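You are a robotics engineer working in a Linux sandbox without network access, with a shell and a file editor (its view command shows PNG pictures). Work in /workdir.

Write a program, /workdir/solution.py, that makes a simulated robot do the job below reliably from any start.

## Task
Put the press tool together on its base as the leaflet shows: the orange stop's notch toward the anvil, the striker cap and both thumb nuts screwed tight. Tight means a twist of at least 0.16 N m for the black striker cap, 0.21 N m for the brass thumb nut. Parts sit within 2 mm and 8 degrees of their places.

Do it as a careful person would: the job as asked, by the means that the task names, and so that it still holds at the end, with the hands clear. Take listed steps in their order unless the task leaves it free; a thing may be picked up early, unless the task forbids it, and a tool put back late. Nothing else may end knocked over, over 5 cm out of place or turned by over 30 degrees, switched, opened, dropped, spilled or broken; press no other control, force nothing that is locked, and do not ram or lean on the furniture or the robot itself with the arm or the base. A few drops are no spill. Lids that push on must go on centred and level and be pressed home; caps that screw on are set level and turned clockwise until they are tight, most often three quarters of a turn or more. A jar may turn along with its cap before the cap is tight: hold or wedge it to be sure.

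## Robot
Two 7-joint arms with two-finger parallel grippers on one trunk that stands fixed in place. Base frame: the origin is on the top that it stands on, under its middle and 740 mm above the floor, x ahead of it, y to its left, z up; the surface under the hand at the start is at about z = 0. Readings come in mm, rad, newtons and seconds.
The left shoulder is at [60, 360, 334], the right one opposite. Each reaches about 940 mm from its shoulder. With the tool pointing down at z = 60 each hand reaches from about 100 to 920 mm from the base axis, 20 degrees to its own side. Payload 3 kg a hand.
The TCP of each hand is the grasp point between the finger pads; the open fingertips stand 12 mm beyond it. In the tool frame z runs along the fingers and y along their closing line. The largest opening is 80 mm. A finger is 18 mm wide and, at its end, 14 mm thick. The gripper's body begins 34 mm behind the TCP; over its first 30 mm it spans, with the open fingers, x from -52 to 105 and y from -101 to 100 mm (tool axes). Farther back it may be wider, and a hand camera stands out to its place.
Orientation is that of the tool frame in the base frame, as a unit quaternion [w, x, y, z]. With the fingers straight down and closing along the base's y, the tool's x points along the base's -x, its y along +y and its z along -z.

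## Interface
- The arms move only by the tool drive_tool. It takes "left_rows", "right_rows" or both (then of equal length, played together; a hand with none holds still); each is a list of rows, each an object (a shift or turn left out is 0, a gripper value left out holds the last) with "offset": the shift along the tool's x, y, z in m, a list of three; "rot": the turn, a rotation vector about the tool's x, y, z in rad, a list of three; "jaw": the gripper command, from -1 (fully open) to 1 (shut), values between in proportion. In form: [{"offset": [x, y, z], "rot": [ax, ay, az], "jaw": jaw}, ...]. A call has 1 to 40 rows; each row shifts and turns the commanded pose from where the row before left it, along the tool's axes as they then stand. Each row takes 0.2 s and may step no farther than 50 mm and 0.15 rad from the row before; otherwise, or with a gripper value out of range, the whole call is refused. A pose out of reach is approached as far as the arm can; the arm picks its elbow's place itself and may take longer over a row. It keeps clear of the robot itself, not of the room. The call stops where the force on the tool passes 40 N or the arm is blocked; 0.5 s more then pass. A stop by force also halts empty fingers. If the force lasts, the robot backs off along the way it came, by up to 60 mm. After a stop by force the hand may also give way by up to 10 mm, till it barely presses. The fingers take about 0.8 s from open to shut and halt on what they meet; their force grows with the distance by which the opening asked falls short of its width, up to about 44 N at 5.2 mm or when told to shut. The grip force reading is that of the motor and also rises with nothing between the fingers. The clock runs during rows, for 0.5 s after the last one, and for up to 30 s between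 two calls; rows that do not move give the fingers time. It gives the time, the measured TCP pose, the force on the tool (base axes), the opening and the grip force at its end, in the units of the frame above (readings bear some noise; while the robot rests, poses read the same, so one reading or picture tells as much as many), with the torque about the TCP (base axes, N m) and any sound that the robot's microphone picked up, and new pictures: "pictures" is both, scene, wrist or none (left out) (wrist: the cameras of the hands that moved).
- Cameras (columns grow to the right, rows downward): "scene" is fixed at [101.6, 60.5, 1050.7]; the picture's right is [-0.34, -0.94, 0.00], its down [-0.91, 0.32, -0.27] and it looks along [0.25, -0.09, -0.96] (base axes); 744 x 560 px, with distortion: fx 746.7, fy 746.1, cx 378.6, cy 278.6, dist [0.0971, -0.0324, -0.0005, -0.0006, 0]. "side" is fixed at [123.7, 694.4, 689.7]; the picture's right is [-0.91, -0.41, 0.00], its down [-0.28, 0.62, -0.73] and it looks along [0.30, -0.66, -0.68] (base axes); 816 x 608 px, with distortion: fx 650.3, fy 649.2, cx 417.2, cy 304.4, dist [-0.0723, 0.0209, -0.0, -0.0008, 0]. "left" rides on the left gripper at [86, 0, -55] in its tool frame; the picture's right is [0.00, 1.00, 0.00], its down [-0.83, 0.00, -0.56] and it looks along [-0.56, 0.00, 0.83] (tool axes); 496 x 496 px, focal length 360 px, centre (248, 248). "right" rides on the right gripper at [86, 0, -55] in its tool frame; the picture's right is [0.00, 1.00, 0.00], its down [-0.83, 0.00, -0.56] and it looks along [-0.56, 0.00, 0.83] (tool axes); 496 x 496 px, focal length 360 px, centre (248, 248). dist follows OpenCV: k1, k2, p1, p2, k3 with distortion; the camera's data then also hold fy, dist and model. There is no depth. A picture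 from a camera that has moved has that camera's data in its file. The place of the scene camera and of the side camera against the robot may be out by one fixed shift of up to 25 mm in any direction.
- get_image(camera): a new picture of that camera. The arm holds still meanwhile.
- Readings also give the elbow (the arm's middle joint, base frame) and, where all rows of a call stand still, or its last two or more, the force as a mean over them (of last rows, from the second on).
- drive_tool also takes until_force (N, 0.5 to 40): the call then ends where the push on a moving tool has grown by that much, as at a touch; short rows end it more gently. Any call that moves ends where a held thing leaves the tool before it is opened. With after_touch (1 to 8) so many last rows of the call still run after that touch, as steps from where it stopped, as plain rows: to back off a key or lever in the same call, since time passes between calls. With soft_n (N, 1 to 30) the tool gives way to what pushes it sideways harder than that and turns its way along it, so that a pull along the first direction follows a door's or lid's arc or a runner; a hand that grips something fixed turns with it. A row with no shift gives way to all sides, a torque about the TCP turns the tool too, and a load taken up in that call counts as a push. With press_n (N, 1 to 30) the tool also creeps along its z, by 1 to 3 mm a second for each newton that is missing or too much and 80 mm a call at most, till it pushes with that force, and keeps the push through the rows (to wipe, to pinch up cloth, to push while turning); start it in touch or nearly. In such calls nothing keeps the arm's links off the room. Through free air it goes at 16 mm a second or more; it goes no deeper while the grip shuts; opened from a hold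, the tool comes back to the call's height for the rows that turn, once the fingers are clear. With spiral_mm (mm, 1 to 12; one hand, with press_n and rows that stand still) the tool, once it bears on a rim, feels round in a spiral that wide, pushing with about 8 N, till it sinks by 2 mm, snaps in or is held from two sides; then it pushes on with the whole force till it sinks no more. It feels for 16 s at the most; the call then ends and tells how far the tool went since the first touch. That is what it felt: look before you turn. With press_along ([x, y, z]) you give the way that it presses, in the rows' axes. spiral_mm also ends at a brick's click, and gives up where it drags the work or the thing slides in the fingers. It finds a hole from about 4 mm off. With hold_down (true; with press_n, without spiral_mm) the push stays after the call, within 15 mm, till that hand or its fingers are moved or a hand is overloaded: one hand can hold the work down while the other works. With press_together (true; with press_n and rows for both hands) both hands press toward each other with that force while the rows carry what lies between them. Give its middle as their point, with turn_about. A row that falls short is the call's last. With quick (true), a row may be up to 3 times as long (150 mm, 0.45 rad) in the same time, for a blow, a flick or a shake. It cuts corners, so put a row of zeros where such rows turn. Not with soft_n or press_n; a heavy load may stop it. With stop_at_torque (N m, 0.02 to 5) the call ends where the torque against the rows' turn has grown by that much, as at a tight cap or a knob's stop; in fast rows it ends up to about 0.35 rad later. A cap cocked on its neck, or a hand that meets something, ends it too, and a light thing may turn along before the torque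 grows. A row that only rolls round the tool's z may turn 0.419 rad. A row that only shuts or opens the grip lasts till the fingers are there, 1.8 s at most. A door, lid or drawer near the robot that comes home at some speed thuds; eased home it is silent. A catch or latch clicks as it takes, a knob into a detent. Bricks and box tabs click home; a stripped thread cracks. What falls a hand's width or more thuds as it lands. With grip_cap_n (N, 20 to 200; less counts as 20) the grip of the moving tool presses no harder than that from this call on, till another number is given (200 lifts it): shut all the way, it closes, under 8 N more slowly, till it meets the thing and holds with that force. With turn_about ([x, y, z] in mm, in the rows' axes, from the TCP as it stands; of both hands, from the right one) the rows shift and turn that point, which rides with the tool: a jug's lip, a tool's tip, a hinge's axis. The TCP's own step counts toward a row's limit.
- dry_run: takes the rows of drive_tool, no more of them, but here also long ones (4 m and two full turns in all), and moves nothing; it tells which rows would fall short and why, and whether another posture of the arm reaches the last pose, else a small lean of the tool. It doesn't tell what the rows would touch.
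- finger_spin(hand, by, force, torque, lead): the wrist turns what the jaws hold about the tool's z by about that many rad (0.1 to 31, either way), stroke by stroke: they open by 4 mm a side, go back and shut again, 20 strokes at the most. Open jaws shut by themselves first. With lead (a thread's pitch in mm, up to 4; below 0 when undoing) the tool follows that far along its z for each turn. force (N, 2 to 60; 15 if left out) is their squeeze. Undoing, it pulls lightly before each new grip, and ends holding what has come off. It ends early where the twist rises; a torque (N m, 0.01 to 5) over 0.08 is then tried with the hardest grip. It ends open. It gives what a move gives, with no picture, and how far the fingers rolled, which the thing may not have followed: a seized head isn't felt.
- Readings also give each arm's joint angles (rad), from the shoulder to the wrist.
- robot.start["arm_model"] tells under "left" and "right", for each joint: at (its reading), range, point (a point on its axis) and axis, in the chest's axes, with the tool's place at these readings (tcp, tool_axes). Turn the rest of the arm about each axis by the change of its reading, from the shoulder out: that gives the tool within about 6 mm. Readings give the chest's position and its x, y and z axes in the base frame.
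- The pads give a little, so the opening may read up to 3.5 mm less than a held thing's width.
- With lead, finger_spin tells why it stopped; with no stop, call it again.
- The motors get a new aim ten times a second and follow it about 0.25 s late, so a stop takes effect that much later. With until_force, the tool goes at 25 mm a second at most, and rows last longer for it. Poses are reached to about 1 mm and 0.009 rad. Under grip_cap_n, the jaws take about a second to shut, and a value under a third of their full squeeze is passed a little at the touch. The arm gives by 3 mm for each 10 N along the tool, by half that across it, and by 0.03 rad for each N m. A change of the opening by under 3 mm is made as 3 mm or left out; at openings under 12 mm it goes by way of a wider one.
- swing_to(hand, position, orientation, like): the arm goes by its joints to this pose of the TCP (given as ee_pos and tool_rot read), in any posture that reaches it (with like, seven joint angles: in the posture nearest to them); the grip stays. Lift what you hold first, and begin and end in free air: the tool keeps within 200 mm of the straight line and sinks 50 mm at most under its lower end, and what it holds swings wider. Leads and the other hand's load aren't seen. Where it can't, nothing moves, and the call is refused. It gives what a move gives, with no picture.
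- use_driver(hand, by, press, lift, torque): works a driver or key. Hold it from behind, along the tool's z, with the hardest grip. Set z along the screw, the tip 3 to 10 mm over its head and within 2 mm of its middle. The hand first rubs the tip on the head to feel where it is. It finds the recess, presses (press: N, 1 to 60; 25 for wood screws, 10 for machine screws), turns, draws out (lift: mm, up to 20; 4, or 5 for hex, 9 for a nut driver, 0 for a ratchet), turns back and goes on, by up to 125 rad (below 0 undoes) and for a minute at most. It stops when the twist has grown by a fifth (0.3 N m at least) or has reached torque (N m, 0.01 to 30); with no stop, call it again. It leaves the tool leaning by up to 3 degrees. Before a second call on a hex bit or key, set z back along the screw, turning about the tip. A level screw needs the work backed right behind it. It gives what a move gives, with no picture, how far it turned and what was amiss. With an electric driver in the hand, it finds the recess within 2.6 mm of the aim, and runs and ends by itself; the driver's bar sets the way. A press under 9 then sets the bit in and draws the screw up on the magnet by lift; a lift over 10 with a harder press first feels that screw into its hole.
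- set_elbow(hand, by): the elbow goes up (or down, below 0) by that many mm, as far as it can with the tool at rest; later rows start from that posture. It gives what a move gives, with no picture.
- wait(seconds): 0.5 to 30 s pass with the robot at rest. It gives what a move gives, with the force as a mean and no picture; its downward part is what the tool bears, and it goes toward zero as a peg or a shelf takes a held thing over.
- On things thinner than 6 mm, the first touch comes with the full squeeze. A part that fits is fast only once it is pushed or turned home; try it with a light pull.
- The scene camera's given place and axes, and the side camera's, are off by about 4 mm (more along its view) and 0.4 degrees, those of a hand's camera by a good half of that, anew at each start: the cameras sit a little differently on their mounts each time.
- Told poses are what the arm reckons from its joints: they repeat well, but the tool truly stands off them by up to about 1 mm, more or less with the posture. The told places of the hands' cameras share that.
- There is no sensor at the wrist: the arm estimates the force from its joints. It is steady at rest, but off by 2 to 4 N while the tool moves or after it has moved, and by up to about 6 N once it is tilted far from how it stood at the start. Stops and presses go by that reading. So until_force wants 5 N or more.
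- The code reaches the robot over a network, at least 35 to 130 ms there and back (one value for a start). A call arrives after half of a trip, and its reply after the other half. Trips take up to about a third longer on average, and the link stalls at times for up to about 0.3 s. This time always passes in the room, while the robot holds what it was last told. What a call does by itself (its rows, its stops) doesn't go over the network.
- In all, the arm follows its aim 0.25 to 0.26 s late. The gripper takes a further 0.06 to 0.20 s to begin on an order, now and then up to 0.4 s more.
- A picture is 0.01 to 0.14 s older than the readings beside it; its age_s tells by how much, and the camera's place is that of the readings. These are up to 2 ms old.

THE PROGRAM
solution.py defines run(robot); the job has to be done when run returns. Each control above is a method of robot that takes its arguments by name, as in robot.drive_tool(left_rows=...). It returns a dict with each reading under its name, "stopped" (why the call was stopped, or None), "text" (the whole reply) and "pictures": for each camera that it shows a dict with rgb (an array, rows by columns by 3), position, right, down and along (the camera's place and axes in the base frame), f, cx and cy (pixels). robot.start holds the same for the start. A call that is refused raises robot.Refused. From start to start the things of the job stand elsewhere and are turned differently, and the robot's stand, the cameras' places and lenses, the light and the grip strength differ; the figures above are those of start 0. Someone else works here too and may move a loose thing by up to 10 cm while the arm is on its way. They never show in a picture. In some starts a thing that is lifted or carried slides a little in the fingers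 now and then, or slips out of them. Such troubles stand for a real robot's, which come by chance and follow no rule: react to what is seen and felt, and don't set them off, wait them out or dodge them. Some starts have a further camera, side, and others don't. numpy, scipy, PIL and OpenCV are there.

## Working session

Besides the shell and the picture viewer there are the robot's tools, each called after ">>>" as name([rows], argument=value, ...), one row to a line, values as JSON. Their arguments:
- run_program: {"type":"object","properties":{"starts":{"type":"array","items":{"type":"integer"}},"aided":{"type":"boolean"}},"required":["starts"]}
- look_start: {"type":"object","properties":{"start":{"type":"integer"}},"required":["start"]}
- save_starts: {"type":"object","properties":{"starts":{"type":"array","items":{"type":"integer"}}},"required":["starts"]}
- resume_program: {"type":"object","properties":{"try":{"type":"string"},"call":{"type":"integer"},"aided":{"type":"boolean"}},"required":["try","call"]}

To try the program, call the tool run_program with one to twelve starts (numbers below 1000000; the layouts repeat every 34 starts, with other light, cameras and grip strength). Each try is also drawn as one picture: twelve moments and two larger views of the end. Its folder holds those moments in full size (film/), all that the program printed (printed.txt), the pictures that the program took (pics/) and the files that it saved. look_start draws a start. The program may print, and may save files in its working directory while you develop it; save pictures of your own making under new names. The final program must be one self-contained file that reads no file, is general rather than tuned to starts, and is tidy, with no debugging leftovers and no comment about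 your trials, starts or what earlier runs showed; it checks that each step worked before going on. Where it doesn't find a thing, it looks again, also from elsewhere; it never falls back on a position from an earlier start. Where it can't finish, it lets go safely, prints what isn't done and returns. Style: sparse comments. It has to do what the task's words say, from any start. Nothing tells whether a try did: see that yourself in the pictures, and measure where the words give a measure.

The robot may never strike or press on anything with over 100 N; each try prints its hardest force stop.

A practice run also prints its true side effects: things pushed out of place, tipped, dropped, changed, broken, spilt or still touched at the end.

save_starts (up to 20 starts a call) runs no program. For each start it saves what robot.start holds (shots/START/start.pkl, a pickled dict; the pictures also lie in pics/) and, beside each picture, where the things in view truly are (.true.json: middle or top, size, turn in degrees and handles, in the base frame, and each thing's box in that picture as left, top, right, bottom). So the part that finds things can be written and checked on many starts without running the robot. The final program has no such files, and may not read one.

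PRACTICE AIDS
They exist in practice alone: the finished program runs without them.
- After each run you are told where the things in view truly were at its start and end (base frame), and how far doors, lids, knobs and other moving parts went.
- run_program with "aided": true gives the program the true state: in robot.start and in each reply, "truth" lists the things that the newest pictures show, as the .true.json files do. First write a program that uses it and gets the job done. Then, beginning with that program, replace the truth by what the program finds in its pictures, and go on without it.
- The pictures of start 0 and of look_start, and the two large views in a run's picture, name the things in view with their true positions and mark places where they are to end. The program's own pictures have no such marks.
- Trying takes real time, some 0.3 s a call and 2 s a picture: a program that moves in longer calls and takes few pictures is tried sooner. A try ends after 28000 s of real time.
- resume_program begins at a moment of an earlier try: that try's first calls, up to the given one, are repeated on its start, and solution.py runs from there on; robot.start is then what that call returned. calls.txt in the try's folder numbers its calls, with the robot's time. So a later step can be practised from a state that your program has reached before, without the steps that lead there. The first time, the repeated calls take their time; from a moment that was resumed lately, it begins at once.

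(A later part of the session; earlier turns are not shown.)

```bash
cd /workdir && cat src/40_hand.py src/45_rig.py src/60_carry.py
```

```text
# ---------------------------------------------------------------- hands

CAMERA_MOUNT = Pose((86, 0, -55), rot_y(-np.arcsin(0.5623)) @ rot_z(np.pi / 2))
OPEN = 80.0
OPEN_PADS = Shape([], [stroke(*[(x, s * y, z) for x, y, z in line], step=0.7) for s in (1, -1) for line in (
    ((8.7, 43.5, 9.5), (8.7, 49, 9.5)), ((8.7, 49.4, 9), (8.7, 49.5, -3)), ((6, 49.3, -4.8), (-7.5, 49.3, -4.8)),
    ((-10.15, 49, -4.8), (-10.15, 41, -4.8)), ((-8.7, 40.15, -4), (-8.7, 40.15, 1)))])


def finger_shape(gap):
    return Shape([Solid(half, (outer - inner) / 2, 0, z0, z1, y=s * (gap + inner + outer) / 2) for s in (1, -1)
                  for half, inner, outer, z0, z1 in ((9, 0, 15.5, -5, 12), (10, 9, 22, -14, -4), (10.5, 12, 27, -34, -13))])


class Links:
    """An arm as a chain of balls that hide things in pictures."""

    def __init__(self, balls):
        self.balls = balls

    def hides(self, points, eye):
        centres, length = self.balls[:, :3] - eye, np.linalg.norm(points - eye, axis=1, keepdims=True)
        along = (points - eye) / length @ centres.T
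        return ((along > 0) & (along < length) & ((centres ** 2).sum(1) - along ** 2 < self.balls[:, 3] ** 2)).any(1)


class Hand:
    """One arm with its gripper and camera."""

    def __init__(self, rig, name):
        self.rig, self.name = rig, name
        self.arm = Arm(rig.reading["arm_model"][name], rig.reading["chest position"])
        self.aim = self.pose
        self.mount, self.mount_share = CAMERA_MOUNT, 0.5
        self.table = None
        self.load = None

    def read(self, key):
        return np.array(self.rig.reading[f"{self.name}_{key}"], float)

    @property
    def pose(self):
        return Pose(self.read("ee_pos"), Rotation.from_quat(np.roll(self.read("tool_rot"), -1)).as_matrix())

    @property
    def q(self):
        return self.read("joint angles") * self.arm.signs

    @property
    def gap(self):
        return float(self.read("finger_gap"))

    def holds(self, width):
        return abs(self.gap + 1.5 - width) < 4.5 and self.read("grip_force") > 5

    def balls(self):
        return hand_balls(self.gap, self.load)

    def rows(self, start, poses, step):
        rows = []
        for goal in poses:
            length, angle = start.apart(goal)
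            count = int(max(length / step, angle / 0.13)) + 1
            for i in range(count):
                a, b = start.toward(goal, i / count), start.toward(goal, (i + 1) / count)
                change = a.inverse() @ b
                rows.append({"offset": (change.pos / 1000).tolist(), "rot": to_rotvec(change.rot).tolist()})
            start = goal
        return rows

    def drive(self, rows, goal=None, **options):
        """Plays rows; returns why they stopped early, or None."""
        for first in range(0, len(rows), 40):
            stopped = self.rig.call("drive_tool", **{f"{self.name}_rows": rows[first:first + 40]}, **options)
            if stopped:
                break
        if not stopped and goal and np.any(np.greater(goal.apart(self.pose), (7, 0.08))):
            stopped = "fell short"
        self.aim = self.pose if stopped or goal is None else goal
        return stopped

    def move(self, *poses, step=30.0, gap=None, **options):
        """Goes through poses on straight lines."""
        rows = self.rows(self.aim, poses, step)
        if gap is not None:
            rows[0]["jaw"] = 1 - gap / 40
        return self.drive(rows, poses[-1], **options)

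    def must_move(self, *poses, **options):
        stopped = self.move(*poses, **options)
        if stopped:
            raise Trouble(f"the {self.name} hand did not get through: {stopped}")

    def shift(self, by, **options):
        return self.move(self.aim.moved(by), **options)

    def turn(self, angle, feed, **options):
        """Turns the tool clockwise about the plumb line through its TCP while lowering it."""
        down = -self.aim.rot[2]
        axis, most = (UP, 0.41) if down[2] > 0.998 else (down, 0.14)
        count = int(abs(angle) / most) + 1
        rows = [{"rot": (axis * angle / count).tolist(), "offset": (down * feed / count / 1000).tolist()}] * count
        return self.drive(rows, Pose(self.aim.pos - feed * UP, self.aim.rot @ from_rotvec(axis * angle)), **options)

    def turn_back(self, pose):
        if self.turn(-to_rotvec(pose.rot @ self.aim.rot.T)[2], (self.aim.pos - pose.pos)[2]):
            raise Trouble(f"the {self.name} hand could not turn back")

    def settle(self, pose, point=(0, 0, 0)):
        """Corrects the aim until a point of the tool stands where the pose puts it."""
        for tolerance in (0.5, 0.7):
            now = self.pose
            miss, turn = pose(point) - now(point), to_rotvec(pose.rot @ now.rot.T)
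            if np.linalg.norm(miss * (1, 1, 0.5)) < tolerance and np.linalg.norm(turn) < 0.012:
                break
            rot = from_rotvec(0.8 * turn) @ self.aim.rot
            self.must_move(Pose(self.aim(point) + 0.7 * miss - rot @ point, rot))

    def set_jaws(self, gap):
        self.drive([{"jaw": 1 - min(gap, OPEN) / 40}], self.aim)

    def swing(self, q):
        pose = self.arm.tool(q)
        stopped = self.rig.call("swing_to", hand=self.name, position=pose.pos.tolist(), like=(q * self.arm.signs).tolist(),
                                orientation=np.roll(Rotation.from_matrix(pose.rot).as_quat(), 1).tolist())
        self.aim = self.pose if stopped else pose
        return stopped

    def calibrate(self, data):
        """Finds where the camera sits from the dark outlines of the open pads."""
        grey = np.mean(data["rgb"], axis=2)
        around = np.concatenate([(8.7, y, 2) + grid(9, 1.0, np.eye(3)[1:]) for y in (45, -45)])
        levels = sample(cv2.blur(grey, (3, 3)), Picture(data, CAMERA_MOUNT).project(around))
        for dark in np.maximum(np.percentile(levels, (25, 40)), 5):
            outlines = Picture(dict(data, rgb=np.dstack([50 * np.clip(grey / dark, 1.2, 2.2)] * 3)), CAMERA_MOUNT)
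            guess = slide(OPEN_PADS, Pose(), [outlines], grid(9.5, 0.7, np.eye(3)))
            fit = Fit(OPEN_PADS, guess, [outlines], freedoms(5 * np.eye(3)), (4, 3, 2.5))
            if fit.share > self.mount_share:
                self.mount, self.mount_share = CAMERA_MOUNT.moved(-fit.pose.pos), fit.share

    def picture(self, data=None):
        """A picture whose camera place follows from the tool's; `tool` holds the tool's pose."""
        data = data or self.rig.robot.get_image(camera=self.name)["pictures"][self.name]
        if self.gap > OPEN - 0.4 and self.mount_share < 0.93:
            self.calibrate(data)
        tool = Pose(self.read("ee_pos"), told_place(data).rot @ CAMERA_MOUNT.rot.T)
        picture = Picture(data, tool @ self.mount, self.table)
        if picture.sees_table:
            self.table = picture.table
        picture.tool = tool
        robot = [Thing("fingers", tool, shape=finger_shape(self.gap))] + MAST
        for hand in self.rig.hands:
            links = body_balls(hand.arm, hand.q)
            robot += [Links(links[:FIRST_WRIST] if hand is self else links), arm_mount(hand.arm.shoulder, 0)]
        return picture.without(*robot)


class Leg:
    """Poses that a hand runs through with a given opening, and the pose of the part at the last of them.

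    Once it is planned, `hand` is the hand and `q` its posture at the first pose.
    """

    def __init__(self, cost, poses, gap, part=None):
        self.cost, self.poses, self.gap, self.part = cost, poses, gap, part
        self.hand = self.q = None


def best_leg(planner, hand, options, limit=np.inf):
    """The cheapest of the legs that the arm can run, or None."""
    best = None
    least = {end: planner.least_cost(end, hand.q) for end in {option.poses[-1] for option in options}}
    for option in sorted(options, key=lambda leg: leg.cost + least[leg.poses[-1]]):
        if option.cost + least[option.poses[-1]] + 0.2 >= limit:
            break
        found = planner.reach(option.poses, hand_balls(option.gap), hand.q, limit - option.cost)
        if found:
            best = copy.copy(option)
            best.cost, best.hand, best.q = found[0] + option.cost, hand, found[1]
            limit = best.cost
    return best


class Rig:
    """The robot, its latest readings and what it knows of the room."""

    def __init__(self, robot):
        self.robot, self.reading = robot, dict(robot.start)
        self.hands = [Hand(self, name) for name in ("left", "right")]
        self.room = Room()
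        self.rng = np.random.default_rng(0)

    def call(self, control, **arguments):
        """Runs a control; returns why it was stopped or refused, or None."""
        try:
            reply = getattr(self.robot, control)(**arguments)
        except self.robot.Refused as refusal:
            return f"refused: {refusal}"
        self.reading.update(reply)
        return reply["stopped"]

    def other(self, hand):
        return self.hands[hand is self.hands[0]]

    def planner(self, hand, skip=(), as_it_stands=False):
        other = self.other(hand)
        return Planner(hand.arm, self.room, other.arm, other.q if as_it_stands else None, skip)

    def make_way(self, hand, postures):
        """Parks the other arm, if need be, clear of the postures that this one is to take."""
        other = self.other(hand)
        wanted = np.concatenate([body_balls(hand.arm, q) for q in [hand.q] + list(postures)])

        def room_left(q):
            balls = body_balls(other.arm, q)[FIRST_UPPER + 3:]
            apart = np.linalg.norm(balls[:, None, :3] - wanted[:, :3], axis=-1) - balls[:, 3:] - wanted[:, 3]
            return min(apart.min(), 130)

        best = room_left(other.q) + 30
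        if best < 130 or other.pose.pos[2] < 300:
            clear = self.planner(other).gap(np.array(PARKED), other.balls()) > 20
            for q in sorted(itertools.compress(PARKED, clear), key=lambda q: -room_left(q)):
                if (room_left(q) > best or other.pose.pos[2] < 300) and self.swing(other, q):
                    break

    def hop(self, hand, goal, halvings=3):
        """Swings straight to a posture, by halves where the robot refuses the whole; False if it doesn't get there."""
        half = (hand.q + goal) / 2
        stopped = hand.swing(goal)
        if stopped and not stopped.startswith("refused"):
            raise Trouble(f"the {hand.name} arm was stopped on its way: {stopped}")
        return not stopped or halvings > 0 and all(self.hop(hand, q, halvings - 1) for q in (half, goal))

    def swing(self, hand, goal):
        """Takes an arm to a posture by a clear way; False if there is none."""
        for _ in range(4):
            if np.abs(hand.q - goal).max() < 0.03:
                return True
            route = self.planner(hand, as_it_stands=True).route(hand.q, goal, hand.balls(), self.rng)
            if route is None:
                break
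            if hand.load:
                route = [q for a, b in zip([hand.q] + route, route) for q in hand.arm.hops(a, b)]
            for q in route:
                if not self.hop(hand, q) or q is not route[-1] and np.abs(hand.arm.balls(hand.q) - hand.arm.balls(q)).max() > 40:
                    break
            else:
                return True
        return False

    def go(self, hand, goal, later=()):
        self.make_way(hand, [goal, *later])
        if not self.swing(hand, goal):
            hand.arm.shunned = np.r_[hand.arm.shunned, [goal]]
            raise Trouble(f"the {hand.name} arm finds no clear way")

    def look_at(self, target, distance, bearing=None, hands=None):
        """A list with a picture of a spot, looking along the bearing if an arm can; empty if no arm gets there."""
        options = []
        for lean, yaw in itertools.product((-0.3, 0.0), np.arange(12) * np.pi / 6):
            rot = rot_z(yaw) @ TOOL_DOWN @ rot_y(lean)
            tool = Pose(target - rot @ CAMERA_MOUNT(distance * UP), rot)
            options.append(Leg(0 if bearing is None else 1.5 * abs(wrap(yaw - bearing)), [tool], OPEN))
        legs = [best_leg(self.planner(hand), hand, options) for hand in hands or self.hands if not hand.load]
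        for leg in sorted(filter(None, legs), key=lambda leg: leg.cost):
            self.make_way(leg.hand, [leg.q])
            if self.swing(leg.hand, leg.q):
                return [leg.hand.picture()]
        return []


# ---------------------------------------------------------------- grips and seats

def over_table(tool, balls):
    return (tool(balls[:, :3])[:, 2] - balls[:, 3]).min()


class Grip:
    """A way to hold a part that rests in a given lie, the fingertips reaching down to `floor`.

    `tool` is the tool's pose in the part's frame.
    """

    def __init__(self, width, floor, lean=0.0, yaw=0.0, along=0.0, cost=0.0, askew=0.0, lie=0, rest=Pose()):
        height = floor + 12 * np.cos(lean) + 9 * abs(np.sin(lean))
        back = 4.0 * (lean > 0.8 and not lie)
        tool = Pose(rot=rot_x(askew)) @ flat_pose(along, 0, height, yaw) @ Pose((back, 0, 0), TOOL_DOWN @ rot_y(lean))
        self.tool, self.fits = rest.inverse() @ tool, over_table(tool, HAND_BODY) > 2.5
        self.width, self.askew, self.lie = width, askew, lie
        self.cost = cost + (1.0 + 1.5 * abs(lean) if lean else 0) + 6 * abs(askew)


ALL_LEANS = (0.0, 0.35, -0.3, 0.6, -0.45, 0.85, -0.56, 0.95, -0.7, 1.1)


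def leaning(width, floor, **how):
    """A grip at each lean that keeps the hand off the table."""
    return [grip for grip in (Grip(width, floor, lean, **how) for lean in ALL_LEANS) if grip.fits]


def righting(kind, lie, width, floor, along):
    """Grips for a fallen part: steep ones by which the hand can tip it up, then others that only move it."""
    grips = [Grip(width, floor, lean, yaw, along, 0.0 if steep else 6.0, lie=lie, rest=resting(kind, LIES[kind][lie]))
             for lean, yaw in itertools.product(ALL_LEANS, (0, np.pi)) for steep in [lean < -0.4 if yaw else lean > 0.8]
             if steep or abs(lean) < 0.4]
    return [grip for grip in grips if grip.fits]


GRIPS = {
    "anvil": leaning(30, 12),
    "dowel": leaning(8, 18),
    "stop": [grip for yaw in (np.pi / 2, -np.pi / 2) for grip in leaning(72, 2, yaw=yaw)]
    + [grip for yaw in (0, np.pi) for along in (24, -24) for grip in leaning(22, 2, yaw=yaw, along=along, cost=1.0)],
    "collar": leaning(26, 14),
    "stripper": [grip for along in (-2, 25, -25, 46, -46, 66, -66) for grip in leaning(36, 1, along=along, cost=abs(along) / 20)],
    "spring": leaning(26, 20),
    "plate": [grip for along in (0, 25, -25, 46, -46) for grip in leaning(46, 2, along=along, cost=abs(along) / 15)]
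    + [grip for k in range(6) for grip in leaning(27.6, 15, yaw=k * np.pi / 6, cost=4.0)[:6]],
    "punch": leaning(20, 57),
    "cap": leaning(38, 5),
    "nut": leaning(32, 6),
}
# A plate that lies aslant leaves no room under its low side for a finger square to it.
ASKEW_GRIPS = [Grip(48, 1, lean, 0, along, abs(along) / 15, askew) for lean in ALL_LEANS[:3]
               for along in (0, 20, -20, 35, -35) for askew in (0.15, -0.15, 0.3, -0.3)]
RIGHTING_GRIPS = {row[:2]: righting(*row) for row in (
    ("anvil", 1, 30, 5.5, 12), ("anvil", 2, 30, 5.5, 5), ("dowel", 1, 8, 0.3, 11.5), ("stop", 1, 72, 5.5, 11),
    ("stop", 2, 72, 5.5, 11), ("collar", 1, 25, 5.2, 9), ("spring", 1, 25, 5.2, 11), ("punch", 1, 20, 3, 31),
    ("punch", 2, 12, 42, 9), ("cap", 1, 37, 8, 3), ("cap", 2, 38, 9, -1), ("cap", 3, 38, 12, 3),
    ("nut", 1, 31, 5.5, 9), ("nut", 2, 32, 2, 5))}


def grips_for(part):
    return RIGHTING_GRIPS[part.kind, part.lie] if part.lie else GRIPS[part.kind]


def equivalents(kind, pose):
    """The poses in which a part looks the same as in this one and a grip meets it the same way up."""
    if abs(pose.rot[2, 2]) < 0.7:
        end_for_end = Pose(SHAPES[kind].height * UP, rot_y(np.pi) if kind == "stop" else rot_x(np.pi))
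        return [pose, pose @ end_for_end] if kind in ("dowel", "collar", "spring", "stop") else [pose]
    count = 24 if SHAPES[kind].round else 1 if kind == "stop" else 2
    return [pose @ flat_pose(0, 0, 0, 2 * np.pi * k / count) for k in range(count)]


class Load(Thing):
    """A part in the fingers; its pose is in the tool's frame."""

    def __init__(self, kind, pose, grip):
        super().__init__(kind, pose)
        self.grip, self.width = grip, grip.width

    def as_planned(self):
        """The load as its grip would have it, unless it lies well off that."""
        planned = self.grip.tool.inverse()
        return Load(self.kind, planned, self.grip) if np.all(np.less(planned.apart(self.pose), (2.5, 0.05))) else self


class Seat:
    """Where a part belongs, in the base's frame.

    Its foot first meets the work at height `entry`; the fingers may let go `drops` above the seat.
    """

    def __init__(self, kind, x, y, z, entry, drops=(0,), torque=None):
        self.kind, self.pose, self.depth = kind, flat_pose(x, y, z), entry - z
        self.drops, self.torque = drops, torque
        self.part, self.tight = None, False

    @property
    def done(self):
        return bool(self.part) and (self.tight or not self.torque)

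    @property
    def rest(self):
        """How far over the seat the part stays when it is let go."""
        return self.drops[0] if self.torque else 0.0


def leaflet_seats():
    sides = (-1, 1)
    return [
        Seat("anvil", 0, 0, 14, BASE_TOP, (0, 2)),
        *(Seat("dowel", s * DOWEL_X, DOWEL_Y, 14, BASE_TOP) for s in sides),
        Seat("stop", 0, DOWEL_Y - 2, BASE_TOP, 48, (0, 2)),
        *(Seat("collar", s * POST_X, 0, BASE_TOP, POST_TOP, (41, 47)) for s in sides),
        Seat("stripper", 0, 0, 50, POST_TOP, (0, 10, 22, 34)),
        *(Seat("spring", s * POST_X, 0, 58, POST_TOP, (2, 8, 16)) for s in sides),
        Seat("plate", 0, 0, 90, POST_TOP),
        Seat("punch", 0, 0, 51.5, 110, (0, 4, 8, 12)),
        Seat("cap", 0, 0, 105, 119, (4,), 0.16),
        *(Seat("nut", s * POST_X, 0, 104, POST_TOP, (8.8,), 0.21) for s in sides),
    ]


HOVER = 18.0


def ways_in(tool, rise=5.0):
    """Extra costs and poses by which to come down to a tool pose, straight down for at least `rise`."""
    yield 0.0, [tool.moved(max(rise, 25) * UP - 35 * tool.rot[:, 2]), tool.moved(max(rise, 25) * UP), tool]
    yield 1.0, [tool.moved(max(rise, 28) * UP), tool]
    if rise <= 5:
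        yield 2.0, [tool.moved(5 * UP - 45 * tool.rot[:, 2]), tool.moved(5 * UP), tool]


def plan_pick(rig, hand, part, grip, limit=np.inf):
    rise = 25.0 if part.kind == "dowel" and not part.lie else 5.0
    if rig.room.of("base")[0].distance(np.r_[part.pose.pos[:2], BASE_TOP / 2]) < -10:
        rise = POST_TOP + 10 - part.pose.pos[2]
    options = [Leg(extra + cost, poses, min(grip.width + spare, OPEN), pose)
               for spare, extra in ((22, 0.0), (9, 1.0)) for pose in equivalents(part.kind, part.pose)
               for cost, poses in ways_in(pose @ grip.tool, rise)]
    return best_leg(rig.planner(hand, skip=[part]), hand, options, limit)


def plan_place(rig, hand, load, base, seat, skip=()):
    """The leg that brings a load down to its seat; a plate first stops aside, where it doesn't hide the base."""
    planner, gap, options = rig.planner(hand, skip), min(load.grip.width + 8, OPEN), []
    for drop, pose in itertools.product(seat.drops, equivalents(seat.kind, base.pose @ seat.pose)):
        tool, cost = pose @ load.pose.inverse(), 0.1 * (drop - seat.drops[0])
        poses = [tool.moved((seat.depth + HOVER) * UP), tool.moved(drop * UP)]
        sides = (1, -1) if seat.kind in ("stripper", "plate") else ()
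        for aside in (poses[0].moved(105 * s * pose.rot[:, 1]) for s in sides):
            if planner.hand_gap(aside.pos[None], aside.rot[None], hand_balls(gap, load)) > 8:
                options.append(Leg(cost, [aside] + poses, gap, pose))
        options.append(Leg(cost + 2.0 * bool(sides), poses, gap, pose))
    return best_leg(planner, hand, options)


def plan_rest(rig, hand, load, spot, skip=()):
    """The leg that sets a load down on a spot of the table, upright or else no worse than it lay.

    A stubby part that has to be stood up may be let go a little tipped, as it rocks upright by itself.
    """
    grip, gap = load.grip, min(load.grip.width + 14, OPEN)
    held = Pose(load.pose.pos, load.pose.rot @ rot_x(grip.askew / 2))
    for lie, tip in itertools.product(LIES[load.kind][:grip.lie + 1], (0, 0.1, -0.1, 0.2, -0.2, 0.3, -0.3)):
        if tip and lie[2, 2] == 1 and (not grip.lie or load.kind in ("dowel", "punch")):
            continue
        tool = resting(load.kind, lie @ from_rotvec(tip * held.rot[1])).moved(25 * abs(grip.askew) * UP) @ held.inverse()
        if over_table(tool, HAND_BODY) > 2.4 and over_table(tool, finger_balls(gap)) > 0:
            options = [Leg(cost, poses, gap, place @ resting(load.kind, lie))
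                       for place in (flat_pose(*spot, 0, k * np.pi / 6) for k in range(12))
                       for cost, poses in ways_in(place @ tool)]
            return best_leg(rig.planner(hand, skip), hand, options)


def free_spots(room, radius, near, skip=()):
    """Spots of bare table with room for a part and the fingers, roomy ones near a place first."""
    spots = np.array([(x, y, 5.0) for x in range(200, 500, 25) for y in np.arange(room.right_wall + 130, 480, 25)])
    things = [t for t in room.things if t not in skip] + both_mounts(80.0)
    space = np.min([t.distance(spots) for t in things], axis=0) - radius
    merit = np.where(space > 22, np.minimum(space, 90) - 0.15 * np.linalg.norm(spots - near, axis=1), -np.inf)
    while merit.max() > -np.inf:
        spot = spots[merit.argmax()]
        merit[np.linalg.norm(spots - spot, axis=1) < 70] = -np.inf
        yield spot[:2]


def plan_turn(rig, part):
    """The leg that brings a hand down round a screwed part and turns it by one stroke, and that stroke."""
    upright, *leant = GRIPS[part.kind][:3]
    best, limit = None, np.inf
    for extra, grips, sweep in ((0, [upright], 2.4), (1.5, [upright], 1.2), (4, leant, 1.2), (6, [upright] + leant, 0.6)):
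        options = [Leg(extra + cost, [tool.moved(height * UP), tool, pose @ flat_pose(0, 0, 0, -sweep) @ grip.tool], grip.width + 8)
                   for grip in grips for pose in equivalents(part.kind, part.pose) for tool in [pose @ grip.tool]
                   for cost, height in ((0.0, 45), (1.0, 22))]
        for hand in rig.hands if extra + 1 < limit else ():
            leg = best_leg(rig.planner(hand, [part]), hand, options, limit)
            if leg:
                best, limit = (leg, sweep), leg.cost
    if not best:
        raise Trouble(f"no hand can turn the {part.kind}")
    return best
```

```bash
cd /workdir && cat src/50_find.py
```

```text
# ---------------------------------------------------------------- finding things

def ramp(values, zero, one):
    return np.clip((values - zero) / (one - zero), 0, 1)


# Tints rate a colour from 0 to 1; r, b and light are log ratios, all 0 for the table's green.
def green(r, b, light):
    return ramp(np.hypot(r, b), 0.085, 0.045) * ramp(light, -1.1, -0.8)


def steel(r, b, light):
    return ramp(r + b, 0.08, 0.15) * ramp(np.hypot(r - 0.12, b - 0.11), 0.2, 0.12) * ramp(light, -0.75, -0.5)


def brass(r, b, light):
    return ramp(-b - 1.3 * r + 0.5 * np.maximum(light, 0), 0.0, 0.15) * ramp(-b, 0.08, 0.2) * ramp(r, 0.58, 0.46)


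def orange(r, b, light):
    return ramp(r + 0.5 * np.maximum(light, 0), 0.45, 0.55) * ramp(b / np.maximum(r, 0.1), -0.45, -0.7)


def red(r, b, light):
    return ramp(r, 0.5, 0.8) * ramp(b / np.maximum(r, 0.1), -0.5, -0.3)


def blue(r, b, light):
    return ramp(b - r, 0.15, 0.35)


def black(r, b, light):
    dark = np.maximum(ramp(light, -0.7, -0.95), ramp(light, -0.2, -0.45) * ramp(b, 0.06, 0.1))
    return dark * ramp(np.hypot(r - 0.05, b - 0.1), 0.3, 0.2)


def wood(r, b, light):
    return ramp(np.hypot(r - 0.35, b + 0.19), 0.22, 0.13)


def paper(r, b, light):
    return (1 - green(r, b, light)) * ramp(light, -0.8, -0.5)


class Look:
    """How a kind of thing shows from above: its tint, the part that bears it and the height of that."""

    def __init__(self, tint, level, face=None, foot=0.0):
        self.tint, self.level, self.face, self.foot = tint, level, face, foot

    def unlike_surroundings(self, *colour):
        return np.maximum(self.tint(*colour), 0.4 * (1 - green(*colour)))


LOOKS = {
    "leaflet": Look(paper, 0, Shape([Solid(210, 55, 0, -1, 0, y=55)])),
    "base": Look(steel, 24, Shape([Solid(85, 52, 6, 22, 24)])),
    "plate": Look(red, 13, foot=8), "stripper": Look(steel, 8, foot=14), "stop": Look(orange, 11),
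    "rack": Look(wood, 7), "block": Look(wood, 19), "anvil": Look(brass, 15), "nut": Look(brass, 13),
    "cap": Look(black, 15), "collar": Look(black, 18), "spring": Look(blue, 22),
    "punch": Look(steel, 67, Shape([drum(9.9, 66, 67)])), "dowel": Look(steel, 34, Shape([drum(3.9, 33, 34)])),
}
SLABS = ("base", "plate", "stripper", "block", "rack")
FALLEN_LOOKS = {"punch": Look(steel, 9, Shape([Solid(33, 7, 2, 0, 9)])), "dowel": Look(steel, 4, Shape([Solid(17, 4, 2, 0, 4)]))}


class Patch:
    """A level rectangle of square cells on which pictures are laid; rows run along y."""

    def __init__(self, low, high, step):
        self.low, self.step = np.array(low[:2], float), step
        self.size = tuple(int(n) + 1 for n in (np.array(high[:2]) - self.low) / step)
        self.x, self.y = (self.low[i] + step * np.arange(self.size[i]) for i in (0, 1))

    def lay(self, picture, image, z):
        scale = image.shape[1] / picture.size[0]
        lens = np.diag([picture.focal * scale] * 2 + [1.0])
        lens[:2, 2] = (picture.centre + 0.5) * scale - 0.5
        cells = np.c_[self.step * np.eye(3)[:, :2], np.r_[self.low, z] - picture.place.pos]
        return cv2.warpPerspective(image.astype(np.float32), lens @ picture.place.rot.T @ cells, self.size,
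                                   flags=cv2.INTER_LINEAR | cv2.WARP_INVERSE_MAP)

    def fuse(self, pictures, tints, z):
        """Whether any picture shows each cell, and the means of tints over those that do."""
        sums = np.zeros((1 + len(tints),) + self.size[::-1], np.float32)
        for picture in pictures:
            rows, columns = np.nonzero(self.lay(picture, picture.open, z) > 0.9)
            away = (self.x[columns] - picture.place.pos[0]) ** 2 + (self.y[rows] - picture.place.pos[1]) ** 2
            share = (1e5 / (away + picture.place.pos[2] ** 2)) ** 2
            colour = self.lay(picture, picture.colours, z)[rows, columns].T
            sums[:, rows, columns] += [share] + [share * tint(*colour) for tint in tints]
        seen = sums[0] > 0.01
        return seen, *(seen * sums[1:] / np.maximum(sums[0], 0.01))


def candidates(kind, pictures, low, high, count, look=None):
    """Poses within a rectangle where the kind's tint fills its outline and ends there, best first."""
    look = look or LOOKS[kind]
    face = look.face or SHAPES[kind]
    step = max(face.radius / (25 if kind == "rack" else 14), min(face.solids[0].half[1] / 4, 3.0))
    margin = face.radius + 5 * step
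    patch = Patch(np.subtract(low, margin), np.add(high, margin), step)
    _, like, unlike = patch.fuse(pictures, [look.tint, look.unlike_surroundings], look.foot + look.level)
    line = np.arange(-int(margin / step), int(margin / step) + 1) * step
    cells = np.dstack(np.meshgrid(line, line) + (np.full((len(line),) * 2, look.level - 0.5),))
    yaws = [0.0] if face.round else -np.pi / 2 + np.arange(-5, 6) * 0.07 if kind == "leaflet" else np.arange(0, np.pi, 0.105)
    size = [fft.next_fast_len(n, real=True) for n in like.shape]
    spectra = fft.rfft2(np.float32([like, -unlike]), size)
    scores = []
    for yaw in yaws:
        away = face.distance(cells @ rot_z(yaw))[::-1, ::-1]
        kernels = np.float32([mask / mask.sum() for mask in (away < 0, (away > step) & (away < 3.5 * step))])
        score = fft.irfft2((spectra * fft.rfft2(kernels, size)).sum(0), size)
        scores.append(np.roll(score, -(len(line) // 2), (0, 1))[:like.shape[0], :like.shape[1]])
    best, which = np.max(scores, 0), np.argmax(scores, 0)
    best *= (patch.x > low[0]) & (patch.x < high[0]) & (patch.y[:, None] > low[1]) & (patch.y[:, None] < high[1])
    found, least = [], max(0.08, 0.25 * best.max())
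    while len(found) < count and best.max() > least:
        row, column = np.unravel_index(best.argmax(), best.shape)
        found.append(flat_pose(patch.x[column], patch.y[row], look.foot, yaws[which[row, column]]))
        best[np.hypot(patch.x - patch.x[column], patch.y[:, None] - patch.y[row]) < max(0.8 * face.radius, 24)] = 0
    return found


def tint_shares(kind, pose, pictures):
    """How much of the kind's tint lies within its outline, how little of it looks like bare table
    round it, and how many whole views of it that rests on."""
    look, shape = LOOKS[kind], SHAPES[kind]
    face = look.face if look.face and pose.tilt < 0.7 else shape
    inverse, size = pose.inverse(), np.hypot(face.radius, face.height / 2) + 8
    within, around, views = [[]], [[]], 0.0
    for picture in pictures:
        eye = picture.place.pos
        points = pose(np.mean([s.centre for s in face.solids], 0)) + grid(size, size / 16, picture.place.rot.T[:2])
        shown = picture.shows(points + 0.3 * size * unit(eye - points))
        if shown.any():
            inner, close, near = (face.hides(inverse(2 * points - eye), inverse(eye), grow) for grow in (-0.4, 2, 8))
            colour = sample(picture.colours, picture.project(points))
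            within.append(look.tint(*colour[inner & shown].T))
            around.append(look.unlike_surroundings(*colour[near & ~close & shown].T))
            views += (inner & shown).sum() / max(inner.sum(), 1)
    return *(values.sum() / max(len(values), 1) for values in map(np.concatenate, (within, around))), views


class Sighting(Thing):
    """A thing fitted to pictures from a guess of its pose, with a score from 0 to 1.

    The guess is first slid by up to `spread` along the given axes, level ones if there are none.
    """

    def __init__(self, kind, guess, pictures, spread=8.0, free=None, axes=np.eye(3)[:2], pivot=None):
        shape = SHAPES[kind]
        views = sorted(((len(p.edges_of(shape, guess)[0]) / np.linalg.norm(p.place.pos - guess.pos) ** 2, p)
                        for p in pictures), key=lambda view: -view[0])
        pictures = [p for worth, p in views[:3] if worth >= 0.1 * views[0][0]]
        fine = max(pictures[0].mm_per_pixel(guess(shape.height * UP)), 0.2)
        guess = slide(shape, guess, pictures, grid(spread, max(1.5 * fine, spread / 12 * (len(axes) > 1)), axes))
        reaches = (np.clip(spread / fine, 8, 16), 8) * int(shows_yaw(shape, guess)) + (5, 3, 2.5)
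        self.fit = Fit(shape, guess, pictures, on_table(shape, guess) if free is None else free, reaches, pivot)
        super().__init__(kind, self.fit.pose, 1.0 + 1.5 * fine)
        self.cover = self.fit.count / max(len(shape.edges(self.pose.inverse()(pictures[0].place.pos))[0]), 1)
        self.tinted, self.crowded, _ = tint_shares(kind, self.pose, pictures)
        self.score = self.fit.share * ramp(self.tinted - 0.7 * self.crowded, 0, 0.5) * ramp(self.cover, 0, 0.6)
        self.merit = self.score * (self.fit.share * self.fit.count) ** 0.5 * (0.9 if self.lie else 1)


def plate_sighting(kind, guess, pictures, spread):
    """The best fit of a plate that lies level on the rack or the table, or else aslant with an edge on the table."""
    slab = SHAPES[kind].solids[0]
    top, foot = guess(slab.z1 * UP), slab.outline(8.0)[0]
    sight = min((p.place.pos - top for p in pictures), key=np.linalg.norm)

    def laid(rot, z):
        pose = Pose(top - rot @ (slab.z1 * UP), rot)
        return pose.moved((z - pose(foot)[:, 2].min()) * sight / sight[2])

    tries = [Sighting(kind, laid(rot_z(guess.yaw), z), pictures, spread) for z in (RACK_TOP, 0)]
    for roll, pitch in itertools.product((-0.3, 0, 0.3), (-0.13, 0, 0.13)) if max(t.score for t in tries) < 0.8 else ():
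        start = laid(rot_z(guess.yaw) @ rot_y(pitch) @ rot_x(roll), 0 if roll or pitch else 6)
        slant = Sighting(kind, start, pictures, spread, freedoms(15 * np.eye(3), 0.3 * np.eye(3)))
        lowest = slant.pose(foot)[:, 2].min()
        slant.pose = slant.pose.moved(max(-lowest, 0) * sight / sight[2])
        slant.score *= (0.9 if kind == "plate" else 0.8) * (0.8 + 0.2 * ramp(abs(lowest), 8, 3))
        tries.append(slant)
    return max(tries, key=lambda t: t.score)


def held_sighting(load, picture):
    """The best fit of a part in the fingers, which can only have slid or pivoted between the pads."""
    across, closing, along = picture.tool.rot.T
    pivot = load.pose.inverse().pos

    def fitted(guess, give):
        return Sighting(load.kind, guess, [picture], 0.0, freedoms([give * across, 4 * along], [0.05 * closing]), pivot=pivot)

    seen = fitted(picture.tool @ load.pose, 0.7)
    if seen.fit.share < (0.85 if load.shape.radius > 50 else 0.45):
        shifts = grid(11, 0.5, [across * (1 if load.shape.round else 3), along])
        guesses = (slide(load.shape, picture.tool @ Pose(rot=rot_y(turn)) @ load.pose, [picture], shifts)
                   for turn in np.arange(-5, 6) * 0.14)
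        moved = max((fitted(guess, 2.0) for guess in guesses), key=lambda t: t.fit.share * ramp(t.tinted, 0, 0.5))
        if moved.fit.share > seen.fit.share + 0.15:
            return moved
    return seen


def best_sighting(kind, guess, pictures):
    """The best fit near a guess, over the ways in which the kind may lie there."""
    if kind == "leaflet":
        return Sighting(kind, guess @ Pose(rot=rot_x(LEAFLET_LEAN)), pictures, 35.0)
    if kind in ("plate", "stripper"):
        return plate_sighting(kind, guess, pictures, 10.0)
    turns = (0, np.pi) if kind in ("base", "stop", "block") else (0,)
    tries = [Sighting(kind, guess @ flat_pose(0, 0, 0, turn), pictures) for turn in turns]
    if kind == "stop" and max(t.score for t in tries) < 0.6:
        tries += [Sighting(kind, guess @ flat_pose(0, 0, 0, turn + off), pictures, 20.0)
                  for turn in turns for off in (-0.25, 0, 0.25)]
    return max(tries, key=lambda t: t.score)


def any_way_up(kind, point, picture, things):
    """Fits of a part seen toward a point: the best for each lie on each level top along that line of sight."""
    shape, eye = SHAPES[kind], picture.place.pos
    sight = (point - eye) / (point - eye)[2]
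    tops = [(t, t.pose(t.shape.solids[0].z1 * UP)[2]) for t in things if t.kind in SLABS]
    tries = []
    for rest in (resting(kind, rot) for rot in LIES[kind]):
        under = eye - sight * (eye - rest(shape.height / 2 * UP))[2]
        spots = [under * (1, 1, 0) + z * sight for z in [0.0] + [z for _, z in tops]]
        for spot in spots[:1] + [spot for spot, (t, _) in zip(spots[1:], tops) if t.distance(spot) < 3 - t.doubt]:
            yaws = np.arange(24 if shows_yaw(shape, rest) else 1) * np.pi / 12
            guesses = [slide(shape, flat_pose(*spot, yaw) @ rest, [picture], grid(9, 1.3)) for yaw in yaws]
            guesses.sort(key=lambda pose: -np.tanh(picture.edge_strength(*picture.edges_of(shape, pose)[1:]) / 0.04).sum())
            tries += sorted((Sighting(kind, pose, [picture], 2.0) for pose in guesses[:6]), key=lambda t: -t.merit)[:3]
    return tries


def fallen_sightings(kind, picture, low, high, room, things):
    """Fits of a part, lying in any way, wherever a picture shows its tint within a rectangle; best first."""
    looks = [table[kind] for table in (LOOKS, FALLEN_LOOKS) if kind in table]
    open_view = picture.without(*(t for t in things if t.kind not in SLABS or LOOKS[t.kind].tint is looks[0].tint))
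    open_view.open = open_view.open & room.workable(open_view.floor)
    tries = []
    for look in looks:
        for pose in candidates(kind, [open_view], low, high, 2, look):
            near = [t for t in things if t.kind != "clutter" and t.distance(pose.pos) < 200]
            tries += any_way_up(kind, pose(look.level * UP), picture.without(*near), near)
    return sorted((t for t in tries if room.workable(t.middle)), key=lambda t: -t.merit)


def dowels_in(block, pictures):
    """The dowels that stand in the block, whichever way round it is; the clearest first."""
    tries = [Sighting("dowel", block.pose @ flat_pose(s * x, 0, 6), pictures, 3.0) for x in BLOCK_HOLES for s in (1, -1)]
    return sorted((t for t in tries if t.tinted > 0.3 and t.cover > 0.4 and t.fit.share > 0.35),
                  key=lambda t: -t.tinted * t.fit.share)


STOCK = (("leaflet", "leaflet"), ("base",), ("plate",), ("stripper",), ("block",), ("rack",), ("stop",),
         ("anvil", "nut", "nut"), ("cap", "collar", "collar"), ("spring", "spring"), ("punch",), ("dowel", "dowel"))


def shown_area(room, pictures):
    """The corners of the rectangle of table that the pictures show."""
    floor = np.concatenate([p.floor[p.open][:, :2] for p in pictures] + [np.zeros((0, 2))])
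    return (np.maximum(floor.min(0, initial=1e3), (-50, room.right_wall)),
            np.minimum(floor.max(0, initial=-1e3), (room.back_wall, 720)))


def inventory(room, pictures, wanted):
    """Adds wanted things to the room, large ones first so that they explain what lies behind them."""
    low, high = shown_area(room, pictures)
    pictures = [p.without(*room.things) for p in pictures if (low < high).all()]
    for group in STOCK if pictures else ():
        count = sum(wanted[kind] for kind in set(group))
        seen = [best_sighting(kind, pose, pictures) for kind in set(group) - {"dowel"} if wanted[kind]
                for pose in candidates(kind, pictures, low, high, count + 2)]
        seen = [s for s in seen if s.score > 0.35 and (s.kind == "leaflet" or room.workable(s.middle))]
        seen.sort(key=lambda s: -s.score)
        if "dowel" in group and count:
            seen = [dowel for block in room.of("block") for dowel in dowels_in(block, pictures)]
        found = []
        for thing in seen:
            if wanted[thing.kind] and all(np.linalg.norm(thing.middle - t.middle) > 20 for t in found + room.of(thing.kind)):
                wanted[thing.kind] -= 1
                found.append(thing)
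        room.things += found
        pictures = [p.without(*found) for p in pictures]


def leaflet_stand(leaflet):
    steps = [Solid(210, 100 - y / 2, 0, 0, (y - 4) * np.tan(LEAFLET_LEAN), y=100 + y / 2) for y in (35, 70, 105, 135)]
    return fixture(steps, flat_pose(*leaflet.pose.pos, leaflet.pose.yaw), 6.0)


def clutter(room, pictures):
    """Boxes round whatever else covers the table."""
    patch = Patch((120, room.right_wall + 25), (room.back_wall - 40, 720), 4.0)
    seen, bare = patch.fuse([p.without(*room.things) for p in pictures], [green], 15.0)
    covered = cv2.morphologyEx(np.uint8(seen & (bare < 0.15)), cv2.MORPH_OPEN, np.ones((6, 6)))
    boxes = map(cv2.minAreaRect, cv2.findContours(covered, cv2.RETR_EXTERNAL, cv2.CHAIN_APPROX_SIMPLE)[0])
    return [Thing("clutter", flat_pose(*(patch.low + patch.step * vec(*middle)), 0, np.radians(angle)), 4.0,
                  Shape([Solid(*(patch.step * vec(*size) / 2), 0, 0, 45)])) for middle, size, angle in boxes]


def table_reach(pictures, axis, known):
    """How far beyond what is known the green top reaches, toward the back (axis 0) or the right (axis 1)."""
    patch = Patch(*(((known - 30, -1100), (900, 700)) if axis == 0 else ((0, known - 500), (680, known + 30))), 5.0)
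    seen, value = patch.fuse(pictures, [green], 0.0)
    share = value.sum(axis) / np.maximum(seen.sum(axis), 25)
    places, share = (patch.x, share) if axis == 0 else (patch.y[::-1], share[::-1])
    ends = np.flatnonzero(share < (0.12, 0.3)[axis])
    return places[max(ends[0] - 1, 0)] if len(ends) else places[-1]


def sweep(rig, shift=0.0):
    """Pictures of the whole top from the hand cameras."""
    left, right = rig.hands
    count = int((400 - rig.room.right_wall) / 290)
    pictures = []
    for k, y in enumerate(np.linspace(rig.room.right_wall + 190, 310, count + 1) + shift):
        for x, bearing in ((170, np.pi), (490, 0))[::1 - 2 * (k % 2)]:
            pictures += rig.look_at(vec(x, y, 0), 440, bearing + shift / 200, [left if y > 60 else right])
    return pictures


def survey(rig):
    """Finds where the top ends, keeping high above whatever may stand on it; returns its pictures."""
    room, right = rig.room, rig.hands[1]
    room.right_wall = min(room.right_wall, right.pose.pos[1] - 110)
    for hand in rig.hands:
        hand.picture(rig.robot.start["pictures"][hand.name])
        hand.shift(max(370 - hand.pose.pos[2], 0) * UP, gap=OPEN)
    room.things = [fixture([Solid(200, 1500, 0, 0, 290)], flat_pose(640, 0), 0),
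                   fixture([Solid(500, 1500, 0, 0, 130)], flat_pose(300, 0), 0)]
    pictures = []
    for _ in range(4):
        known = room.right_wall
        pictures += rig.look_at(vec(380, known + 30, 0), 440, -np.pi / 2, [right])
        room.right_wall = min(known, table_reach(pictures, 1, known))
        if room.right_wall > known - 170:
            break
    pictures += sweep(rig)
    room.back_wall = max(room.back_wall, table_reach(pictures, 0, room.back_wall))
    room.things = []
    return pictures
```

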